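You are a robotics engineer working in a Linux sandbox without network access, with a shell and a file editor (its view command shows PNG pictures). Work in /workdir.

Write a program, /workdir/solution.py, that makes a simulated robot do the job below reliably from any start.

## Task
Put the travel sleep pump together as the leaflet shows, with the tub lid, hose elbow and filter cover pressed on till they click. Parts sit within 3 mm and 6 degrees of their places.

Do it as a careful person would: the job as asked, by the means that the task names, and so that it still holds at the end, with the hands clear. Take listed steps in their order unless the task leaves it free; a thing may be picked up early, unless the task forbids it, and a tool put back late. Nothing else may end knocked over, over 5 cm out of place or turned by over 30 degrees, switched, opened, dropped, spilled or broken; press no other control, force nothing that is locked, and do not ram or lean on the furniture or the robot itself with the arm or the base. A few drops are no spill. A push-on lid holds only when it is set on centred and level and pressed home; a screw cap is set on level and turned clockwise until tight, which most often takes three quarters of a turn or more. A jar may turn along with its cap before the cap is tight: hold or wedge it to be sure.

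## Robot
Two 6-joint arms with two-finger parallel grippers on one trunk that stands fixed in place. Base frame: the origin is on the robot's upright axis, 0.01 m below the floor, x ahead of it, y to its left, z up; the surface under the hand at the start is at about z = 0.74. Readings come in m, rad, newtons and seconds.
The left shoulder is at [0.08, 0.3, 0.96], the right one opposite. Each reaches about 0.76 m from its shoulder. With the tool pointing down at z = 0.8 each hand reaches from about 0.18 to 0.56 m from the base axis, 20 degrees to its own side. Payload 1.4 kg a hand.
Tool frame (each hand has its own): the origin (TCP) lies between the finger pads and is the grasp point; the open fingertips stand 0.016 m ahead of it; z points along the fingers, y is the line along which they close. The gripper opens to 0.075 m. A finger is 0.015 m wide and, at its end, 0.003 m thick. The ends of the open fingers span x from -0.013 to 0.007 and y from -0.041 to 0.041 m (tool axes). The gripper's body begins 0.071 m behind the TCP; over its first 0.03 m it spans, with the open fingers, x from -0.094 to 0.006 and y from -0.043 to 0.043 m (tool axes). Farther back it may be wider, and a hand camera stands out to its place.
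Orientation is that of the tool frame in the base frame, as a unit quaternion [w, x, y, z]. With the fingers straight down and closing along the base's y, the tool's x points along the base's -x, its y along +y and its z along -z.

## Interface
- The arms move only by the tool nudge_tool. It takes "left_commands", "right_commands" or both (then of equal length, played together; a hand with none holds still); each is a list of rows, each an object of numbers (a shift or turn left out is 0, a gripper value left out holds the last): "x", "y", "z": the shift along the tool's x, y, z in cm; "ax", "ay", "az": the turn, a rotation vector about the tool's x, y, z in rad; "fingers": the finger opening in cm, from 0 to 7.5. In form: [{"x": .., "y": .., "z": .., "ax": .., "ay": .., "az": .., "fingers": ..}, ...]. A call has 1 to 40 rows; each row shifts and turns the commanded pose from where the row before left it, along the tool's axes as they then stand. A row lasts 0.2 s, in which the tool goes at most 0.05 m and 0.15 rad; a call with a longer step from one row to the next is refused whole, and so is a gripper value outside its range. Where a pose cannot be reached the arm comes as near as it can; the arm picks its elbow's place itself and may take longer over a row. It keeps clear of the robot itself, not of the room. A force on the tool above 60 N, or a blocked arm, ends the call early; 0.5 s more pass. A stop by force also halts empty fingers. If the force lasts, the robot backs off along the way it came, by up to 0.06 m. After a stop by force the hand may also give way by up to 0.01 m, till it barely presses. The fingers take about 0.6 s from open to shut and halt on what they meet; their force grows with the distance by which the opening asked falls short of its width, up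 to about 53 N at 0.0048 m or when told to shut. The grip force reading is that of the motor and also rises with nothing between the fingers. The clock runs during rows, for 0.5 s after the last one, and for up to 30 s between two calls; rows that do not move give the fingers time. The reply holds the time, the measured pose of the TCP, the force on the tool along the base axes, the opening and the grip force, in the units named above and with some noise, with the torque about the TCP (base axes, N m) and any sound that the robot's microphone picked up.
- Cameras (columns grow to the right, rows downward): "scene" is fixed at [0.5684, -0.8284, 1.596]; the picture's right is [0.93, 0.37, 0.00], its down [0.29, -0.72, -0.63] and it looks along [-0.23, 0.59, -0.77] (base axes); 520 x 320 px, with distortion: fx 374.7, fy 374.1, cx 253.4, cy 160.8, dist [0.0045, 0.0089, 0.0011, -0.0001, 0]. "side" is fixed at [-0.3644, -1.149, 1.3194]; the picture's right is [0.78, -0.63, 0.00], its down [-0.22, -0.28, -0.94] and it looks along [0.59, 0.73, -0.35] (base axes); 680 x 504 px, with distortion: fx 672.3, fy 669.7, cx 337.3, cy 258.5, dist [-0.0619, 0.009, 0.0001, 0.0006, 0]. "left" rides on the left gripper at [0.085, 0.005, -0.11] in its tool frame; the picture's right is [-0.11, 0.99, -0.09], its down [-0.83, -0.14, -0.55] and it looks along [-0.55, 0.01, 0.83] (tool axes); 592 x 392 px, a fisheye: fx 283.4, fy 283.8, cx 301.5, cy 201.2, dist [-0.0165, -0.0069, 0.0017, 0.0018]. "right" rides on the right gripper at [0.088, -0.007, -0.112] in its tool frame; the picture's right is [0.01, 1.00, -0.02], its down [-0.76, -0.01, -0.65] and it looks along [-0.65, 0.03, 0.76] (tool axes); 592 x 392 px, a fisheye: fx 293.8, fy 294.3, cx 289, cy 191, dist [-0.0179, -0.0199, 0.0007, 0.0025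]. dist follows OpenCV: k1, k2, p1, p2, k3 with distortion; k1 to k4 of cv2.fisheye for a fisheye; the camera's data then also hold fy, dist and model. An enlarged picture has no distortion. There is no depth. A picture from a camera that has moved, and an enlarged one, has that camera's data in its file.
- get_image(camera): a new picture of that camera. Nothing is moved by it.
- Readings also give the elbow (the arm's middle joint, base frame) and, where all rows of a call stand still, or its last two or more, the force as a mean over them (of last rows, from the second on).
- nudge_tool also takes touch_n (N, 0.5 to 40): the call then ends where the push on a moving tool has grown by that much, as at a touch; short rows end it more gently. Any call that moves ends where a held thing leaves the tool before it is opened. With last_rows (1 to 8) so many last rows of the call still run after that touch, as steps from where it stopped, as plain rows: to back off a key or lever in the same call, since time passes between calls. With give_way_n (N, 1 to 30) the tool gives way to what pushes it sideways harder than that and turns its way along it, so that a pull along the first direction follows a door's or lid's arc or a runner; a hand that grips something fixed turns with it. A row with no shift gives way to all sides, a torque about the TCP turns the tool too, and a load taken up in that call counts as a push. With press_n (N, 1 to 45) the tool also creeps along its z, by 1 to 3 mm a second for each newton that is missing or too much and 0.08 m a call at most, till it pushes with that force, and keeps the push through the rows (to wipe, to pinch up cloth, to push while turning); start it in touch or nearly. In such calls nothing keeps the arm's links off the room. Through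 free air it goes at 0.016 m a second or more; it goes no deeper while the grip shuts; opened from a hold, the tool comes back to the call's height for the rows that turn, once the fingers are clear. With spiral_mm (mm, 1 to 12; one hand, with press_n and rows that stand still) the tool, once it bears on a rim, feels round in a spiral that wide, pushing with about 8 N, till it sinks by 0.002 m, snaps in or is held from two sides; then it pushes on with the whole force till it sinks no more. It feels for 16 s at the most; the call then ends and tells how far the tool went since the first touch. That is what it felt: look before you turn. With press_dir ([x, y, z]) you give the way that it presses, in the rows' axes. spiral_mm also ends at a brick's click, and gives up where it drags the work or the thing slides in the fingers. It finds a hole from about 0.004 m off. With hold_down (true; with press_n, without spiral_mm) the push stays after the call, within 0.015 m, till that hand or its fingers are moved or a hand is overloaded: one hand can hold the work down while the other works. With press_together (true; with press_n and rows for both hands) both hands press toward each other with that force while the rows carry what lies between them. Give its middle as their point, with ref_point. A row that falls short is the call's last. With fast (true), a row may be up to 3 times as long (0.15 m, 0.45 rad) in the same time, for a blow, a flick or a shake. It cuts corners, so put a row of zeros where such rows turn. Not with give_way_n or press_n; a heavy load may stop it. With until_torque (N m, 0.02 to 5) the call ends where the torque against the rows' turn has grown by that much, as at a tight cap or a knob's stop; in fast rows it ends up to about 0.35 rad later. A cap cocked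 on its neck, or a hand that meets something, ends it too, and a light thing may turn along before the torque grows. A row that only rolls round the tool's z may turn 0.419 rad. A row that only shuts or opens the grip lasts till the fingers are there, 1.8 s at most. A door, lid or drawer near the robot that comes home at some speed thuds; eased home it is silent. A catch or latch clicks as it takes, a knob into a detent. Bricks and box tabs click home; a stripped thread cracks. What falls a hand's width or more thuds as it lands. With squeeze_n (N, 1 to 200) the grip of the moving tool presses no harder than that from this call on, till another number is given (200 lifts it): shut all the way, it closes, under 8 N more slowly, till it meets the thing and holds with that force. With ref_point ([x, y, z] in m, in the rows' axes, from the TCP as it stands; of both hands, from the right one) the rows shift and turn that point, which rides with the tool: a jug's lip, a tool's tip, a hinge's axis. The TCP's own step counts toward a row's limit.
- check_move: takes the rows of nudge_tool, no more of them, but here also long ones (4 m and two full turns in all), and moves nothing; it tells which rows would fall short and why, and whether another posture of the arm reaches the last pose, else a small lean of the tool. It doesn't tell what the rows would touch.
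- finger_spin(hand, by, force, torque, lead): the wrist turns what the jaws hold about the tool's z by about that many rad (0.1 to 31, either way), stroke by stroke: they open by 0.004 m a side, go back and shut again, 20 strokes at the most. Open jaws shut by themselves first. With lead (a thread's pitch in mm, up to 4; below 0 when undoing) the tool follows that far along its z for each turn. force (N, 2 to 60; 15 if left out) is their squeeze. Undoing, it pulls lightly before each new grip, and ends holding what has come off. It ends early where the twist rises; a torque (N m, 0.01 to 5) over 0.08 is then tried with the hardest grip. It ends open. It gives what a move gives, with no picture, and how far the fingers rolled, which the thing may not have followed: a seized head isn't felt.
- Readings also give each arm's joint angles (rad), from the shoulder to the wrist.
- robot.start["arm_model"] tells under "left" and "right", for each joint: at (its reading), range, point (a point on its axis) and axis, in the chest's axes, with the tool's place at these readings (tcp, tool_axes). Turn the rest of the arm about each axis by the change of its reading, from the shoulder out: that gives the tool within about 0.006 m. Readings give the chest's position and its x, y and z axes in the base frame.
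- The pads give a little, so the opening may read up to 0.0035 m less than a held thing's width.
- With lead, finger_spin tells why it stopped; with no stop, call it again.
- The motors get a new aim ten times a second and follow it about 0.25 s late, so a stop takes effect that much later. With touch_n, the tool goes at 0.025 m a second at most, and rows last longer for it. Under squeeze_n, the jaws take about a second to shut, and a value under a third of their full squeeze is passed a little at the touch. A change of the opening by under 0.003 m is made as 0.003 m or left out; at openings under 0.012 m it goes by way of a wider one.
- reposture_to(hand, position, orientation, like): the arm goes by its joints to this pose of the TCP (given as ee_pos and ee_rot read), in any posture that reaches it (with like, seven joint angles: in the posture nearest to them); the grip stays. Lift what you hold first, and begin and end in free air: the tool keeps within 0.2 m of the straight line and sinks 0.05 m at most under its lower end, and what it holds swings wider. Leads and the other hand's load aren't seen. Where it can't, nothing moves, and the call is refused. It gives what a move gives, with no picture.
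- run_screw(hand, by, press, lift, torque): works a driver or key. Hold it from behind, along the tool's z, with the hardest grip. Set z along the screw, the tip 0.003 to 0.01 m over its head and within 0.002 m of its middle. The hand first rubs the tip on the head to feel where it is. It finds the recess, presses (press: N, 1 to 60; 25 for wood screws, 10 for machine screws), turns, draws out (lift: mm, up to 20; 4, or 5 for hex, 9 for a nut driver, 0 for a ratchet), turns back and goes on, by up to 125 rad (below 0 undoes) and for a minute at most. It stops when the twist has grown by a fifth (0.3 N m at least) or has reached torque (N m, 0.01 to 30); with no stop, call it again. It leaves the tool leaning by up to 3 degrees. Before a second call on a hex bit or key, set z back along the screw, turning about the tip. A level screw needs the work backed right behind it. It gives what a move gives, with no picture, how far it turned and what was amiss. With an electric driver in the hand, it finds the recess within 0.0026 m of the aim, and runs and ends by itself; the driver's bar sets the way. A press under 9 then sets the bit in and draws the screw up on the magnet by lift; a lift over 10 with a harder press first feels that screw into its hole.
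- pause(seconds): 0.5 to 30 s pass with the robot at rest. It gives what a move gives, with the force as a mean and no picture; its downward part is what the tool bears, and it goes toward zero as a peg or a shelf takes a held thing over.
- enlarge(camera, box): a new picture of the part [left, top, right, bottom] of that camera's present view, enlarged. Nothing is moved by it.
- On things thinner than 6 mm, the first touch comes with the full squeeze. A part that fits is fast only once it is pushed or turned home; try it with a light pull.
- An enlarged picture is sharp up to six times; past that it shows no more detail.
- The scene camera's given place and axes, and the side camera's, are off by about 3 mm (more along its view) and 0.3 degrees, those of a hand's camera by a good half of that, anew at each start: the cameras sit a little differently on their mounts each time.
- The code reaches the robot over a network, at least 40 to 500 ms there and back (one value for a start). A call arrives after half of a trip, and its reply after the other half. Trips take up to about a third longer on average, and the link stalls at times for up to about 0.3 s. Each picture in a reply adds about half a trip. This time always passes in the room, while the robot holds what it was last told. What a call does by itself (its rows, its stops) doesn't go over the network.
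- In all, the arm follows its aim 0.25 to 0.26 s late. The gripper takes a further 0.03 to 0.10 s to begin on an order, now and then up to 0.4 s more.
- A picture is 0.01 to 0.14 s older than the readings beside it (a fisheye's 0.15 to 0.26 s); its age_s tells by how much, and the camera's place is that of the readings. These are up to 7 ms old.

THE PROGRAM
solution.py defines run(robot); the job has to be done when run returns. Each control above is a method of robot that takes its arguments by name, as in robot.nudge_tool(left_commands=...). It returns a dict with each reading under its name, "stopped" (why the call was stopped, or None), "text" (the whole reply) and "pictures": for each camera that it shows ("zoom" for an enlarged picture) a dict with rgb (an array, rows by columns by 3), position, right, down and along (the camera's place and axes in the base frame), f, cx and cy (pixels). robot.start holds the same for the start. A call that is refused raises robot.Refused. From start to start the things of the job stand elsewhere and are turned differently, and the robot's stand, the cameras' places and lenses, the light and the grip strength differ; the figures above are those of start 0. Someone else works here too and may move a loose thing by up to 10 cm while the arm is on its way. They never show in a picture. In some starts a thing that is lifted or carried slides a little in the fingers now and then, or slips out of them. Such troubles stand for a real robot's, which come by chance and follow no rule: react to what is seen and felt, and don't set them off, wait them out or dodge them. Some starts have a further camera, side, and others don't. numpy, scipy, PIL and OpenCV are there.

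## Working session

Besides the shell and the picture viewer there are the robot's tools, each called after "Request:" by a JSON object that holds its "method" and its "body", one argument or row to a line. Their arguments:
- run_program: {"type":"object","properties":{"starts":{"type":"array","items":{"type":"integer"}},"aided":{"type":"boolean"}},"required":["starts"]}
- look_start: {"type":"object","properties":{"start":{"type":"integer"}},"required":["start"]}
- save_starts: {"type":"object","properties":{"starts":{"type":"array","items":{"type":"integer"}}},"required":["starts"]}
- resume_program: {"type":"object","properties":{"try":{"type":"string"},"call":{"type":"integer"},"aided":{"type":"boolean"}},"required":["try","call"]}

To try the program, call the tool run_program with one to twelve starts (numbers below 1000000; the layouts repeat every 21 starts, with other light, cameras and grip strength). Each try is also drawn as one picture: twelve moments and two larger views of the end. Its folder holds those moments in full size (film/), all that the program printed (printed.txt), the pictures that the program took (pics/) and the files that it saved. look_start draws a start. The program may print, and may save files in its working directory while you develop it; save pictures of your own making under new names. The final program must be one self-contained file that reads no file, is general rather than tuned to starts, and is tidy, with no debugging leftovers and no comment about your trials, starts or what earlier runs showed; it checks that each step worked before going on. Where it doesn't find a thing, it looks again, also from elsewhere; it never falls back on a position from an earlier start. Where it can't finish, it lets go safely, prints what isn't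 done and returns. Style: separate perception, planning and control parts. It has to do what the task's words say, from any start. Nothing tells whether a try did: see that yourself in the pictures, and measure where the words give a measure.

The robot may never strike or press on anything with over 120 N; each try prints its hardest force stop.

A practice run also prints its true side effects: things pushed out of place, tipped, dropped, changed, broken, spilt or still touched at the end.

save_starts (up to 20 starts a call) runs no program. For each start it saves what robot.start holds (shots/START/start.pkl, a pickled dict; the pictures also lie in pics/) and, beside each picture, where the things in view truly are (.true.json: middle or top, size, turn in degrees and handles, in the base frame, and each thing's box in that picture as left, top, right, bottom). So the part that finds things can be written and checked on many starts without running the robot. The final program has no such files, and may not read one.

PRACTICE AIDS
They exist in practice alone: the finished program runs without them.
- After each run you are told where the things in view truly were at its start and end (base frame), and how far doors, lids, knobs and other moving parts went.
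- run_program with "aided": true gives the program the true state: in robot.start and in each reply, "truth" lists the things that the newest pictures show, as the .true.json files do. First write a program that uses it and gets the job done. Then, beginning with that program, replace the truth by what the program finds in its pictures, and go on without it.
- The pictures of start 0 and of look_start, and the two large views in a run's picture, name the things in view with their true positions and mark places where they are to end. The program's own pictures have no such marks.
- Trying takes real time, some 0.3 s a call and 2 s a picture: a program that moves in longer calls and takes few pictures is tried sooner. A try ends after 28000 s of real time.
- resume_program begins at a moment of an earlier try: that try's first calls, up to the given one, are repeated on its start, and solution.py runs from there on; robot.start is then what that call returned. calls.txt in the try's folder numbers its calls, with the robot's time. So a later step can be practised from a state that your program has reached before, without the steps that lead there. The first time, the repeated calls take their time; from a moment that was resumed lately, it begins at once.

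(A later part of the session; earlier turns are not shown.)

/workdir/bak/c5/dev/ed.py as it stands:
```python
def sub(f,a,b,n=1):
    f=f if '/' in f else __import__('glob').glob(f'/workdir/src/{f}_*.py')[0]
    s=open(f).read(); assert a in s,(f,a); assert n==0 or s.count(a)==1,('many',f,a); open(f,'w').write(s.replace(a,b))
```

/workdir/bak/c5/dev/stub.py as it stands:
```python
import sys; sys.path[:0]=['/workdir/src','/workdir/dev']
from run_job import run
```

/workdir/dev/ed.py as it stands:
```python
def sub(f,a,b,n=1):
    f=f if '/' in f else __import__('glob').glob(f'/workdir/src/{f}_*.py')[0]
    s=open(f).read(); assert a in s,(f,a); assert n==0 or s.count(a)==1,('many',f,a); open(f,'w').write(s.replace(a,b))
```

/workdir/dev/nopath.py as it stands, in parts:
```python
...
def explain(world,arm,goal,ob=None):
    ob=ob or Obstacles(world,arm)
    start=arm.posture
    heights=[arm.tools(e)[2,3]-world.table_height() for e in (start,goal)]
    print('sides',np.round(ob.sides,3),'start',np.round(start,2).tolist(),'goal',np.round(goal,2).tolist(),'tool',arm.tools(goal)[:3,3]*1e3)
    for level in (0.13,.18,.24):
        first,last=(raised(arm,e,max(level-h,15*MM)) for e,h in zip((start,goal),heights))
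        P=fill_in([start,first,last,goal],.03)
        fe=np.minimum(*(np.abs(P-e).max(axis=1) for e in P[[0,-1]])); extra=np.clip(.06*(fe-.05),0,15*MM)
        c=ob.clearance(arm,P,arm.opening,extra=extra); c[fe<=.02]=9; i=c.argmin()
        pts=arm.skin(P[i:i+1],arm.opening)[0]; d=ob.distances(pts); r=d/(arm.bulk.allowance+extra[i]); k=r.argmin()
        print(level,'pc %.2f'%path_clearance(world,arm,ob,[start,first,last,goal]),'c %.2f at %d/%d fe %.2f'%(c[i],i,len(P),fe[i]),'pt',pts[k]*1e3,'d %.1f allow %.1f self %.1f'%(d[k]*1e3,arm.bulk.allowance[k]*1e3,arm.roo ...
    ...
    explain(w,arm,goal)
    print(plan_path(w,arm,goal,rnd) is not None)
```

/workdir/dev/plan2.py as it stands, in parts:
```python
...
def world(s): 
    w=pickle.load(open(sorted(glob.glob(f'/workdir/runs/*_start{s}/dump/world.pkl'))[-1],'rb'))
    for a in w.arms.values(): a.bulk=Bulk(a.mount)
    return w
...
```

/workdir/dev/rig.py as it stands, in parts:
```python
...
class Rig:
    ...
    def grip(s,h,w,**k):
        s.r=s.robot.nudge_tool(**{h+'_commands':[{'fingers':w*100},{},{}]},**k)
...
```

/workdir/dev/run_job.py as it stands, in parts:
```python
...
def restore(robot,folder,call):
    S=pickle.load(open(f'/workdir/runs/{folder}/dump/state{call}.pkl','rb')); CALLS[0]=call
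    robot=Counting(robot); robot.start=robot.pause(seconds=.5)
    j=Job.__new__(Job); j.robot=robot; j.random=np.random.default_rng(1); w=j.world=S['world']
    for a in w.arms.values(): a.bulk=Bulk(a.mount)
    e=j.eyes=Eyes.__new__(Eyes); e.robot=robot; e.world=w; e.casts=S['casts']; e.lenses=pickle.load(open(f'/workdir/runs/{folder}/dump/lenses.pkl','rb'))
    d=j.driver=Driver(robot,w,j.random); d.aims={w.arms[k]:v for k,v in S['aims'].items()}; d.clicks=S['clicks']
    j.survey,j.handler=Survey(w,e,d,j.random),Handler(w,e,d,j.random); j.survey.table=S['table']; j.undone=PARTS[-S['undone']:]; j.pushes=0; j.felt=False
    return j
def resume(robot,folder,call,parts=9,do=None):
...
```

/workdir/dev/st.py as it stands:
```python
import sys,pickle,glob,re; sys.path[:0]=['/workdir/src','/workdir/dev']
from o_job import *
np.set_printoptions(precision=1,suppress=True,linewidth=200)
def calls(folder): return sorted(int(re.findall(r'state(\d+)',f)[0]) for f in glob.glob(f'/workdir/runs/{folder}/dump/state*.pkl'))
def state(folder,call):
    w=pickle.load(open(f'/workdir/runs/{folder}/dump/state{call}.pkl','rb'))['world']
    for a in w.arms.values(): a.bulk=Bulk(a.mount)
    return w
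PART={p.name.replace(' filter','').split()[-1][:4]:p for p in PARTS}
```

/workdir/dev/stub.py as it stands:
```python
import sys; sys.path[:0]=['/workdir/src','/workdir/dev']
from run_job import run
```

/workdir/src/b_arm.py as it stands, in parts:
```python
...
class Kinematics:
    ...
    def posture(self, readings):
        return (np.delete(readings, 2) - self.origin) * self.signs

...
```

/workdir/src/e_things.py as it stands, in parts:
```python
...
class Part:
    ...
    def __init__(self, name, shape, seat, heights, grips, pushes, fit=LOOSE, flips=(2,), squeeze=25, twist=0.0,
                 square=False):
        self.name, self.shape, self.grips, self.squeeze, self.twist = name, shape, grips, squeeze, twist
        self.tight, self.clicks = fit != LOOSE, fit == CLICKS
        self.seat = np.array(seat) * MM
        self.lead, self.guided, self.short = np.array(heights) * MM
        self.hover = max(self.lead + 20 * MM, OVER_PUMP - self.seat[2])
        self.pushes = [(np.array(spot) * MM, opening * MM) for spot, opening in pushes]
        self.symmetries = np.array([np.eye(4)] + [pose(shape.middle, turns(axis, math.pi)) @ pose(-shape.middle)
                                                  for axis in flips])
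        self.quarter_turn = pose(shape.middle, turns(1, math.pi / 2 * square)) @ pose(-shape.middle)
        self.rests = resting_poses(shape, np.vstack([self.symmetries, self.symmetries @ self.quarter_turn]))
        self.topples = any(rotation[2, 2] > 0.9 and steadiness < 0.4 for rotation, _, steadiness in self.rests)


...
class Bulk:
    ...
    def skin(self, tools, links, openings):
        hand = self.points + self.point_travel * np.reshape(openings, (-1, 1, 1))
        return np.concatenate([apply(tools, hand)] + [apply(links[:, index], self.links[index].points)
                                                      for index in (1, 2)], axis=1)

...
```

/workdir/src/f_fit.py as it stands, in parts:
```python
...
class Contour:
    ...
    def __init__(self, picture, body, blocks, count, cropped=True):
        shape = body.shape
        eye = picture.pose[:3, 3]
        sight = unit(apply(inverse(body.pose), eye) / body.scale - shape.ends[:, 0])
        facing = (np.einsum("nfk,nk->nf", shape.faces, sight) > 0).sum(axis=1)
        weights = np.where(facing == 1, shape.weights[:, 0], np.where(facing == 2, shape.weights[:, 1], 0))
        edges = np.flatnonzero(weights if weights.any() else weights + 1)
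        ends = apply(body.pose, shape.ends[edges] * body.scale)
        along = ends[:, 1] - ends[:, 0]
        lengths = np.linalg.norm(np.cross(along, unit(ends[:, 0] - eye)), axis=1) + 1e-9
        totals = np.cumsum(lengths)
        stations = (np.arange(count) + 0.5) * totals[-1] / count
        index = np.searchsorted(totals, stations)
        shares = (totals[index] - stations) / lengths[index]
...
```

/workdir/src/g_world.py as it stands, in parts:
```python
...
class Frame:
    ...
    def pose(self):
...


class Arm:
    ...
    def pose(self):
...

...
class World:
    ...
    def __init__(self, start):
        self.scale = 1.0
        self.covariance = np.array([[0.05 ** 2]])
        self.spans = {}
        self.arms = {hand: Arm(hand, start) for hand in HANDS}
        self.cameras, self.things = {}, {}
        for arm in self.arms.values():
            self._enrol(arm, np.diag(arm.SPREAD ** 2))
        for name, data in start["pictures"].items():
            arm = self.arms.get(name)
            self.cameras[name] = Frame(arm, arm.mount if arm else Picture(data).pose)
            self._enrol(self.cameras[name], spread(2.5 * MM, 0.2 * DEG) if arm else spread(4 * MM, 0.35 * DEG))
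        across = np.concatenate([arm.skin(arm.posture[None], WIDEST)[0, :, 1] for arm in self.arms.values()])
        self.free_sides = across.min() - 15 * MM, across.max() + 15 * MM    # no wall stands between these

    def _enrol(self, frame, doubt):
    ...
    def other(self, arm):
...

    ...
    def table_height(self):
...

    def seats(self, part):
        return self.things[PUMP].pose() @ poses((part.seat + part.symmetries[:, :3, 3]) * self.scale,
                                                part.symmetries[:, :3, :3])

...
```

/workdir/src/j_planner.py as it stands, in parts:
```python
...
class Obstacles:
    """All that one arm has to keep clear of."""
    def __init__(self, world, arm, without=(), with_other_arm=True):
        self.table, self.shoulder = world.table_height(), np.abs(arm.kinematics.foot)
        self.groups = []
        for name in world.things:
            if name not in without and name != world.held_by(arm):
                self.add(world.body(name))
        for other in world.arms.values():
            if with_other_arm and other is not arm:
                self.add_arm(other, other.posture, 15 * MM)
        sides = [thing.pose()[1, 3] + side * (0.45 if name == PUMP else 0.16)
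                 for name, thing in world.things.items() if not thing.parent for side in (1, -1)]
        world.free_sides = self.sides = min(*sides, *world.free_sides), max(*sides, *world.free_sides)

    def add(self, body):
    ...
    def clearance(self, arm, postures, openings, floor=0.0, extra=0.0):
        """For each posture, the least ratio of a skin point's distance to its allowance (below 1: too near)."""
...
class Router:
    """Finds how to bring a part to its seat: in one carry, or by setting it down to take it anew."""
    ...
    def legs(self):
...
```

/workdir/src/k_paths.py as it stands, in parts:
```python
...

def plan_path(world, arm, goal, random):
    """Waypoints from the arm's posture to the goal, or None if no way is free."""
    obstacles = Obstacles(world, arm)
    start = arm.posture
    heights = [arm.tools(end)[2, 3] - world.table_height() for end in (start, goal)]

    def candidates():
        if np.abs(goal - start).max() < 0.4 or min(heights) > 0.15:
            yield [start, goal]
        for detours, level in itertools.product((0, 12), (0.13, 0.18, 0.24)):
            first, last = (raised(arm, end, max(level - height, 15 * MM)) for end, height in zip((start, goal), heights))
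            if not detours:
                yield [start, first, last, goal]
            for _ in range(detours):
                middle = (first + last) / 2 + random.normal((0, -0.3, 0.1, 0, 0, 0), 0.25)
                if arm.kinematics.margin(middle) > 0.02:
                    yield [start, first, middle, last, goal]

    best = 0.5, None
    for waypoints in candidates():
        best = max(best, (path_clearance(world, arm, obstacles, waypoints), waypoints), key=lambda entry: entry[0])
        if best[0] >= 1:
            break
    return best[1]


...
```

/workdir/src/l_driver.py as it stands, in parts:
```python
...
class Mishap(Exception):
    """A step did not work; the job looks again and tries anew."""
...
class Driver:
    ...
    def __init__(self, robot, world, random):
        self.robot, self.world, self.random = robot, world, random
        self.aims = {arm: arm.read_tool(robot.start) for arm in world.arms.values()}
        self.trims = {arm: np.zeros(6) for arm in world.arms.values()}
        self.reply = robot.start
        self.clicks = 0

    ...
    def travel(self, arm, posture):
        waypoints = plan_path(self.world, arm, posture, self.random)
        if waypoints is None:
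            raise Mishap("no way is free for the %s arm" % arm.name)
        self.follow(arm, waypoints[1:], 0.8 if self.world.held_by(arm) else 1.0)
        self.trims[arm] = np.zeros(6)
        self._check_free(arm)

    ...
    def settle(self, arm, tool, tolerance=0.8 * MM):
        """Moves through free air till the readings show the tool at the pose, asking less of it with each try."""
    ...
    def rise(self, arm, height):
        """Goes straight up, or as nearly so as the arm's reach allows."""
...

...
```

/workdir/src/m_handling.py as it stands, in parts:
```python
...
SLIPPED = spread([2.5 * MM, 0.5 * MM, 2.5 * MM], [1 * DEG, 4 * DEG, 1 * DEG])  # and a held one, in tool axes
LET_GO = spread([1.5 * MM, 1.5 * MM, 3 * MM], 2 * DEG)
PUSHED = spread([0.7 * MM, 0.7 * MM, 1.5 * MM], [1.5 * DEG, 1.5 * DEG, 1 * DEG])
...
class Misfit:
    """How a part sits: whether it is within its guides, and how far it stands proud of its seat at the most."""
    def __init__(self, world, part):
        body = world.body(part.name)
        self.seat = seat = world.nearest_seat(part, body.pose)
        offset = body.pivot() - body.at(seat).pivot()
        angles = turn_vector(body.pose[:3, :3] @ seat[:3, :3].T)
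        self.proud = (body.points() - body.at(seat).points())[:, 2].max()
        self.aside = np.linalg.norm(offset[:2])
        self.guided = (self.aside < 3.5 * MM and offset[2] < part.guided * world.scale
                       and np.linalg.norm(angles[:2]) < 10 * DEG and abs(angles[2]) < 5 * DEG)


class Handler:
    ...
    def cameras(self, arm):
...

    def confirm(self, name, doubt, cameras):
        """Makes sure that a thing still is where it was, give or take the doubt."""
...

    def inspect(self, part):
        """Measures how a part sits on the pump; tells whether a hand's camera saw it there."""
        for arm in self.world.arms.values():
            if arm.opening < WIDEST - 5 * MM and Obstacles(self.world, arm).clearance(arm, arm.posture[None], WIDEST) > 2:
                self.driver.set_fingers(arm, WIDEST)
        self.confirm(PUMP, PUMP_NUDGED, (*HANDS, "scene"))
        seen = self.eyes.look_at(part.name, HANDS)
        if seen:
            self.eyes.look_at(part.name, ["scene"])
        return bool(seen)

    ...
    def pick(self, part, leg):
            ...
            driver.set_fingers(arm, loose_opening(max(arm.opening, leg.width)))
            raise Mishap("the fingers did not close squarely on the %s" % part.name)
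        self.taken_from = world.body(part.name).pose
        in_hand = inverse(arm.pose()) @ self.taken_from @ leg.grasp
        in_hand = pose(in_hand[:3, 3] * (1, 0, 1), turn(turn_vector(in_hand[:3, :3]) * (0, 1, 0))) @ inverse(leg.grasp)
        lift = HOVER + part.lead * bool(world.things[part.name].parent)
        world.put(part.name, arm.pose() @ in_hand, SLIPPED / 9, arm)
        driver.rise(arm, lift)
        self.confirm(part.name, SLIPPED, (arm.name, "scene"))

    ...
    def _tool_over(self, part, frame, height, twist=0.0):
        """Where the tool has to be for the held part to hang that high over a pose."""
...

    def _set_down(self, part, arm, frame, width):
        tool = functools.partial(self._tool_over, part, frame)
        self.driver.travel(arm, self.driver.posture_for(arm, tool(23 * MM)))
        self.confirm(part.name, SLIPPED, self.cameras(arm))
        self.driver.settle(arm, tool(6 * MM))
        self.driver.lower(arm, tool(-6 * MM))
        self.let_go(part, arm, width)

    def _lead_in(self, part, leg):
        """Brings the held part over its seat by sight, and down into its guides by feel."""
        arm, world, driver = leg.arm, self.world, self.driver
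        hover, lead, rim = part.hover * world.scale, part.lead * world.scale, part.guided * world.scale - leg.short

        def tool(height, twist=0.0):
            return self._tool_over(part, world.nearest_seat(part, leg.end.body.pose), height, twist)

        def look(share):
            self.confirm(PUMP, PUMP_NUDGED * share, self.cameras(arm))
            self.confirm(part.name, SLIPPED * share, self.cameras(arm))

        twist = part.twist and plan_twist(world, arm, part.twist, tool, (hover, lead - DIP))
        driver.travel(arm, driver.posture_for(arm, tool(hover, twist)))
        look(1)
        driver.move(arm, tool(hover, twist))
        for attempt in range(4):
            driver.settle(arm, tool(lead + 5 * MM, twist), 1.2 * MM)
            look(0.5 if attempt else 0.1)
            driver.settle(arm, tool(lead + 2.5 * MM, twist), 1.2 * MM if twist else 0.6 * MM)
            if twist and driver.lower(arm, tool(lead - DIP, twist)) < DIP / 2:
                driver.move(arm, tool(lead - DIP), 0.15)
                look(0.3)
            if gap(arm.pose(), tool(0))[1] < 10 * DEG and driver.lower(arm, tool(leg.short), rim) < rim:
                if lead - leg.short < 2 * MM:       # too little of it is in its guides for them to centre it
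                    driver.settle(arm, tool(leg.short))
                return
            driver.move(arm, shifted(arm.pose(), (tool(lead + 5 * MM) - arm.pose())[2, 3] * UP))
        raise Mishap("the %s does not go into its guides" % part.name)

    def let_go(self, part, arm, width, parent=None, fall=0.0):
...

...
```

```bash
cd /workdir && python - <<'E'
import sys; sys.path.insert(0,'dev')
from ed import sub
# grazing marks
sub('f','''        facing = (np.einsum("nfk,nk->nf", shape.faces, sight) > 0).sum(axis=1)
''','''        least = np.where(shape.faces[:, 1:].any(axis=2), 0, 0.25)      # marks run together when seen at a graze
        facing = (np.einsum("nfk,nk->nf", shape.faces, sight) > least).sum(axis=1)
''')
# sides
sub('g','''        across = np.concatenate([arm.skin(arm.posture[None], WIDEST)[0, :, 1] for arm in self.arms.values()])
        self.free_sides = across.min() - 15 * MM, across.max() + 15 * MM    # no wall stands between these
''','''        self.table_sides = 0.0, 0.0
''')
sub('g','''    def seats(self, part):''','''    def free_sides(self):
        """Two values of y between which no wall stands, since things lay there or the arms began there."""
        sides = [thing.pose()[1, 3] + side * (0.45 if name == PUMP else 0.16)
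                 for name, thing in self.things.items() if not thing.parent for side in (1, -1)]
        self.table_sides = low, high = min(*sides, *self.table_sides), max(*sides, *self.table_sides)
        arms = np.concatenate([arm.skin(arm.home[None], WIDEST)[0, :, 1] for arm in self.arms.values()])
        return min(low, arms.min() - 18 * MM), max(high, arms.max() + 18 * MM)

    def seats(self, part):''')
sub('j','''        sides = [thing.pose()[1, 3] + side * (0.45 if name == PUMP else 0.16)
                 for name, thing in world.things.items() if not thing.parent for side in (1, -1)]
        world.free_sides = self.sides = min(*sides, *world.free_sides), max(*sides, *world.free_sides)
''','')
sub('j','''        self.table, self.shoulder = world.table_height(), np.abs(arm.kinematics.foot)
''','''        self.table, self.sides, self.shoulder = world.table_height(), world.free_sides(), np.abs(arm.kinematics.foot)
''')
# graded threshold
sub('k','''def plan_path(world, arm, goal, random):
    """Waypoints from the arm's posture to the goal, or None if no way is free."""''','''def plan_path(world, arm, goal, random, least):
    """Waypoints from the arm's posture to the goal, or None if no way has the least clearance."""''')
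sub('k','best = 0.5, None','best = least, None')
sub('l','''        waypoints = plan_path(self.world, arm, posture, self.random)
        if waypoints is None:
            raise Mishap("no way is free for the %s arm" % arm.name)
''','''        """Goes to a posture by a free way. While it finds none, it makes do with a little less room each time."""
        waypoints = plan_path(self.world, arm, posture, self.random, 0.5 * 0.85 ** self.dead_ends[arm])
        self.dead_ends[arm] = self.dead_ends[arm] + 1 if waypoints is None else 0.9 * self.dead_ends[arm]
        if waypoints is None:
            raise Mishap("no way is free for the %s arm" % arm.name)
''')
sub('l','''        self.reply = robot.start
''','''        self.dead_ends = {arm: 0 for arm in world.arms.values()}
        self.reply = robot.start
''')
# rolling
sub('e','''        self.topples = any(''','''        self.rolls = any(grip.half[0] == 0 for grip in grips)
        self.topples = any(''')
sub('m','''    def inspect(self, part):''','''    def confirm_held(self, part, cameras, share=1.0):
        """The same for a held part, which may slide between the pads and, where it is round, roll."""
        axis = np.pad(self.world.things[part.name].anchor[:3, 2], (3, 0))
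        self.confirm(part.name, share * (SLIPPED + part.rolls * np.outer(axis, axis) * ROLLED ** 2), cameras)

    def inspect(self, part):''')
sub('m','''LET_GO = spread''','''ROLLED = 10 * DEG
LET_GO = spread''')
sub('m','self.confirm(part.name, SLIPPED, (arm.name, "scene"))','self.confirm_held(part, (arm.name, "scene"))')
sub('m','self.confirm(part.name, SLIPPED, self.cameras(arm))','self.confirm_held(part, self.cameras(arm))')
sub('m','''        def look(share):
            self.confirm(PUMP, PUMP_NUDGED * share, self.cameras(arm))
            self.confirm(part.name, SLIPPED * share, self.cameras(arm))
''','''        def look(share, first=arm):
            self.confirm(PUMP, PUMP_NUDGED * min(share, 1), self.cameras(first))
            self.confirm_held(part, self.cameras(first), share)
''')
sub('m','''            look(0.5 if attempt else 0.1)
''','''            look(3 if attempt else 0.1, world.other(arm) if attempt % 2 else arm)
''')
# acceptance
sub('m','''        self.aside = np.linalg.norm(offset[:2])
        self.guided = (self.aside < 3.5 * MM and offset[2] < part.guided * world.scale
                       and np.linalg.norm(angles[:2]) < 10 * DEG and abs(angles[2]) < 5 * DEG)
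''','''        self.aside = np.linalg.norm(offset[:2])
        self.guided = (self.aside < 3.5 * MM and offset[2] < part.guided * world.scale
                       and np.linalg.norm(angles[:2]) < 10 * DEG and abs(angles[2]) < 5 * DEG)
''')
sub('/workdir/dev/st.py','''    return w
''','''    if 'free_sides' in w.__dict__: del w.free_sides; w.table_sides=0.,0.
    return w
''')
sub('/workdir/dev/run_job.py','''    e=j.eyes=''','''    if 'free_sides' in w.__dict__: del w.free_sides; w.table_sides=0.,0.
    e=j.eyes=''')
sub('/workdir/dev/nopath.py','goal,rnd)','goal,rnd,.5)')
sub('/workdir/dev/nopath.py','np.round(ob.sides,3)','np.round(ob.sides,3).tolist()')
E
cd dev; grep -n "plan_path\|free_sides" *.py | grep -v "^nopath\|^st.py\|^run_job" | head; OPENBLAS_NUM_THREADS=1 python nopath.py 042_start78 59 tub;  OPENBLAS_NUM_THREADS=1 python nopath.py 042_start75 457 elbo
python - <<'E'
from st import *
import time
w=state('042_start78',59)
t=time.time(); [w.free_sides() for _ in range(100)]; print((time.time()-t)*10,'ms'); t=time.time(); [Obstacles(w,w.arms['left']) for _ in range(100)]; print((time.time()-t)*10,'ms')
E
```

```text
pump [543.6  -2.3 774.4]
[('right', 2.5)]
sides [-0.558, 0.521] start [-0.55, 0.09, 1.74, 1.31, -0.01, -0.55] goal [-0.28, 0.59, 1.76, 0.36, 0.46, -0.76] tool [ 506.1 -382.6  830. ]
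0.13 pc 0.98 c 0.98 at 11/28 fe 0.27 pt [ 432.8 -530.2 1108.3] d 28.0 allow 15.0 self 135.5
0.18 pc 1.16 c 1.16 at 3/27 fe 0.06 pt [ 360.9 -540.1 1143.4] d 18.1 allow 15.0 self 76.5
0.24 pc 1.16 c 1.16 at 3/30 fe 0.06 pt [ 360.9 -540.1 1143.4] d 18.1 allow 15.0 self 76.5
True
pump [502.8  18.6 778.8]
[('left', 3.8), ('left', 5.0), ('left', 1.7)]
sides [-0.501, 0.565] start [0.57, 0.08, 1.73, 1.33, 0.01, 0.57] goal [-0.37, 0.38, 2.13, 0.63, 0.11, -0.55] tool [314.  200.6 801.8]
0.13 pc 1.18 c 1.18 at 3/43 fe 0.06 pt [ 374.8  546.3 1270.4] d 18.5 allow 15.0 self 69.2
0.18 pc 1.18 c 1.18 at 3/47 fe 0.06 pt [ 374.8  546.3 1270.4] d 18.5 allow 15.0 self 69.2
0.24 pc 1.18 c 1.18 at 3/53 fe 0.06 pt [ 374.8  546.3 1270.4] d 18.5 allow 15.0 self 69.2
True
0.7490730285644531 ms
1.8265080451965332 ms
```

```bash
cd /workdir && python - <<'E'
import sys; sys.path.insert(0,'dev')
from ed import sub
sub('m','''    def pick(self, part, leg):
        arm, world, driver = leg.arm, self.world, self.driver
''','''    def pick(self, part, leg):
        lift = HOVER + part.lead * bool(self.world.things[part.name].parent)
        self._grip(part, leg)
        self.driver.rise(leg.arm, lift)
        self.confirm_held(part, (leg.arm.name, "scene"))

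    def turn_straight(self, part, leg):
        """Turns a part that is fast in its seat, but askew, to where it should point."""
        self._grip(part, leg)
        self.driver.settle(leg.arm, self._tool_over(part, Misfit(self.world, part).seat, 0), 2 * MM)
        self.let_go(part, leg.arm, leg.width, self.world.things[PUMP])

    def _grip(self, part, leg):
        arm, world, driver = leg.arm, self.world, self.driver
''')
sub('m','''        lift = HOVER + part.lead * bool(world.things[part.name].parent)
        world.put(part.name, arm.pose() @ in_hand, SLIPPED / 9, arm)
        driver.rise(arm, lift)
        self.confirm_held(part, (arm.name, "scene"))
''','''        world.put(part.name, arm.pose() @ in_hand, SLIPPED / 9, arm)
''')
E
cat > solution.py <<'E'
import sys; sys.path[:0]=['/workdir/src','/workdir/dev']
from run_job import *
def do(j):
    p=PARTS[4]
    j.handler.inspect(p); Misfit(j.world,p)
    L=Router(j.world,p,j.random).legs()
    j.handler.turn_straight(p,L[0])
    j.handler.inspect(p); Misfit(j.world,p)
def run(robot): resume(robot,'042_start135',440,do=do)
E
```

```text
(no output)
```

Request:
{"method": "resume_program", "body": {
  "try": "042_start135",
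  "call": 440
}}

```text
start 135: the program ran to its end; ended at 768 s after 30 calls; force stops 0; side effects: none; picture: runs/043_start135/film.png
truly, at the start (base frame, m): travel sleep pump middle [0.494, 0.084, 0.766], turned -100.0 degrees; water tub middle [0.465, -0.338, 0.754], turned 69.0 degrees; baffle middle [0.501, 0.294, 0.753], turned 41.0 degrees; tub seal middle [0.618, 0.279, 0.741], turned -90.0 degrees; pleated filter middle [0.616, -0.128, 0.743], turned 20.0 degrees; coarse filter middle [0.618, 0.198, 0.726], turned 134.0 degrees; tub lid middle [0.499, 0.378, 0.754], turned 127.0 degrees; hose elbow middle [0.673, -0.237, 0.741], turned 79.0 degrees; filter cover middle [0.546, -0.251, 0.745], turned 29.0 degrees; parts board middle [0.559, 0.321, 0.732], turned 87.0 degrees; parts board middle [0.554, -0.195, 0.73], turned 102.0 degrees
truly, at the end (base frame, m): travel sleep pump middle [0.494, 0.084, 0.766], turned -100.0 degrees; water tub middle [0.482, 0.022, 0.765], turned 79.0 degrees; baffle middle [0.482, 0.022, 0.764], turned -101.0 degrees; tub seal middle [0.482, 0.023, 0.794], turned -101.0 degrees; pleated filter middle [0.616, -0.128, 0.743], turned 20.0 degrees; coarse filter middle [0.618, 0.198, 0.726], turned 134.0 degrees; tub lid middle [0.482, 0.022, 0.808], turned 79.0 degrees; hose elbow middle [0.492, 0.022, 0.831], turned -95.0 degrees; filter cover middle [0.546, -0.251, 0.745], turned 29.0 degrees; parts board middle [0.554, -0.195, 0.73], turned 102.0 degrees; parts board middle [0.559, 0.321, 0.732], turned 87.0 degrees; leaflet middle [0.832, 0.046, 0.854], turned -86.0 degrees
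```

```bash
cd /workdir && cut -c1-125 runs/043_start135/trace.txt | tail -32
```

```text
  fit1 left pump sup 0.82 shown 0.49 [-0.1 0.3 -0.2|-0.0 0.0 -0.0] r0.14 c1.00 
  fit2 right pump sup 0.80 shown 0.61 [0.5 -0.2 0.4|-0.0 0.1 0.1] r0.26 c1.00 
  fit3 scene pump sup 0.78 shown 0.46 [-0.3 -0.3 0.4|0.1 0.0 0.0] r0.21 c1.00 
  fit4 left hose elbow sup 0.81 shown 0.51 [-0.9 2.4 0.6|0.3 -0.1 5.0] r0.31 c1.00 
  fit5 right hose elbow sup 0.82 shown 0.55 [-0.2 -0.2 0.3|-0.1 -0.0 1.2] r0.23 c0.41 
  fit6 scene hose elbow sup 0.79 shown 0.45 [0.2 -0.5 0.5|-0.3 0.1 -0.0] r0.25 c1.00 
## misfit [0.3 -0.7 -0.5|-0.1 0.1 5.5] p-0.5
## route elbo L26(20,20)1.8 short 0.0 tcp [-1.  -3.7 35. ]
t735 r travel<stand_by z230.9 e(0 0 -3) F(2 -1 -1) o75.0 
t736 l set_fingers<_grip z161.4 e(0 1 1) F(-0 -1 1) o75.0 
t740 l travel<_grip z169.2 e(-1 0 1) F(3 -2 1) o75.0 
  fit7 left hose elbow sup 0.90 shown 0.57 [-0.1 0.3 -0.1|-0.1 0.3 0.5] r0.35 c1.00 
t744 l set_fingers<_grip z166.6 e(0 0 -2) F(0 -0 -1) o45.0 
t746 l settle<_grip z148.3 e(-1 1 -2) F(3 -2 1) o45.0 
t747 l settle<_grip z150.3 e(-1 0 -0) F(-4 2 -1) o45.0 
  fit8 left hose elbow sup 0.89 shown 0.57 [-1.0 -1.2 -0.3|-0.0 0.1 -0.1] r0.31 c1.00 
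t750 l settle<_grip z128.1 e(-1 1 1) F(1 -1 1) o45.0 
t751 l settle<_grip z125.0 e(-1 1 2) F(0 1 1) o45.0 
t752 l settle<_grip z122.2 e(-1 1 0) F(-5 4 0) o45.0 
t755 l set_fingers<_grip z122.0 e(-0 0 -0) F(-2 2 1) o24.8 
## misfit [1.1 -1.3 -0.6|-0.2 0.1 5.8] p-0.5
t757 l settle<turn_straight z121.9 e(-1 1 -0) F(4 -4 3) o25.0 seat[-0.0 -0.7 -0.6|-0.2 -0.4 4.1]
t759 l settle<turn_straight z122.3 e(-3 -0 -0) F(-7 4 0) o25.3 seat[0.8 -1.5 -0.3|-0.4 -0.1 2.0]
t760 l rest<let_go z122.3 e(0 1 0) F(-1 1 0) o25.3 seat[-0.2 -1.5 -0.2|-0.5 -0.0 2.6]
t762 l set_fingers<let_go z122.3 e(0 1 0) F(-2 1 -1) o31.2 
t764 l rise<let_go z165.8 e(0 -0 -1) F(-1 0 -2) o31.2 
t766 l set_fingers<inspect z166.9 e(0 -0 -0) F(2 -2 -1) o74.7 
  fit9 left pump sup 0.82 shown 0.60 [-0.6 -1.2 -0.6|-0.1 0.3 -0.0] r0.23 c1.00 
  fit10 right pump sup 0.66 shown 0.38 [0.0 -1.3 0.0|0.1 -0.1 -0.2] r0.11 c1.00 
  fit11 left hose elbow sup 0.89 shown 0.57 [0.8 1.5 0.8|0.2 -0.3 3.3] r0.32 c1.00 
  fit12 right hose elbow sup 0.86 shown 0.33 [0.4 -0.8 -0.3|-0.1 -0.5 0.2] r0.29 c0.53 
## misfit [0.0 -0.2 -0.2|0.1 0.1 5.3] p-0.2
```

```bash
cd /workdir && python - <<'E'
import sys; sys.path.insert(0,'dev')
from ed import sub
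sub('m','''    def turn_straight(self, part, leg):
        """Turns a part that is fast in its seat, but askew, to where it should point."""
        self._grip(part, leg)
        self.driver.settle(leg.arm, self._tool_over(part, Misfit(self.world, part).seat, 0), 2 * MM)
        self.let_go(part, leg.arm, leg.width, self.world.things[PUMP])

''','')
E
for d in runs/04[012]_*; do grep -B1 "HOME hose" $d/trace.txt | grep misfit | sed 's/.*|//; s/\].*//' | awk '{printf "%s ", $3}'; done; echo; for d in runs/04[012]_*; do grep -B1 "HOME tub lid" $d/trace.txt | grep misfit | sed 's/## misfit //' ; done | paste - - - 
```

```text
0.2 -0.6 1.7 -0.3 -0.8 -0.1 0.0 -0.5 -2.0 -0.3 -0.3 0.3 0.1 -0.1 -0.7 5.0 0.9 0.1 -0.1 -0.8 
[-0.6 -0.7 0.2|0.1 0.1 -0.1] p0.3	[-0.1 -0.1 -0.6|0.1 -0.2 0.0] p-0.4	[0.1 0.3 -0.7|0.1 -0.2 0.1] p-0.5
[0.3 -0.7 -0.8|0.1 -0.1 -0.0] p-0.7	[-0.2 -0.5 -0.8|-0.1 0.5 -0.1] p-0.5	[0.2 -0.3 -0.4|0.0 0.2 -0.0] p-0.3
[-0.2 -0.9 -1.0|0.0 -0.3 -0.1] p-0.8	[-0.5 -0.2 -1.0|-0.0 -0.6 -0.1] p-0.7	[0.6 -0.6 -0.9|-0.1 -0.3 -0.1] p-0.6
[0.4 -0.1 -1.0|-0.0 -0.2 -0.1] p-0.8	[0.2 -0.3 -1.1|-0.3 -0.3 0.1] p-0.7	[0.6 -0.0 -0.7|0.0 0.2 0.1] p-0.6
[0.2 -0.6 -0.5|0.2 0.3 0.0] p-0.2	[-0.3 -0.5 -0.7|-0.0 0.2 -0.1] p-0.6	[-0.1 0.3 -0.8|-0.0 0.3 -0.1] p-0.6
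[0.4 -0.3 -0.8|-0.2 -0.3 0.1] p-0.4	[0.5 0.1 -0.9|-0.1 -0.1 -0.1] p-0.8	[-0.2 -0.5 -0.7|-0.2 -0.2 0.1] p-0.4
[0.0 -0.4 -0.7|-0.2 -0.0 0.3] p-0.5	[0.1 -0.1 -0.8|-0.2 -0.1 0.3] p-0.6	[0.5 0.3 -0.7|0.1 -0.1 -0.1] p-0.6
[-0.4 -0.6 -0.3|-0.7 0.0 0.1] p0.3		
```

```bash
cd /workdir && python - <<'E'
import sys; sys.path.insert(0,'dev')
from ed import sub
sub('m','''        self.aside = np.linalg.norm(offset[:2])
''','''        self.aside, self.askew = np.linalg.norm(offset[:2]), abs(angles[2])
''')
sub('m','and abs(angles[2]) < 5 * DEG)','and self.askew < 6 * DEG)')
sub('o','''        """A loose part that pushing does not help is set on anew; a tight one is never pulled out again."""
        misfit = Misfit(self.world, part)
        most = MOST_PUSHES if misfit.aside < 1.5 * MM else 1
        return self.driver.clicks or misfit.guided and (part.tight or self.pushes < most)
''','''        """A part is set on anew if it would click home askew, or if it is loose and pushing does not help."""
        misfit = Misfit(self.world, part)
        is_straight = misfit.guided and (misfit.askew < 4 * DEG or not part.clicks)
        most = MOST_PUSHES if misfit.aside < 1.5 * MM else 1
        return self.driver.clicks or is_straight and (part.tight or self.pushes < most)
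''')
E
cp dev/stub.py solution.py
```

```text
(no output)
```

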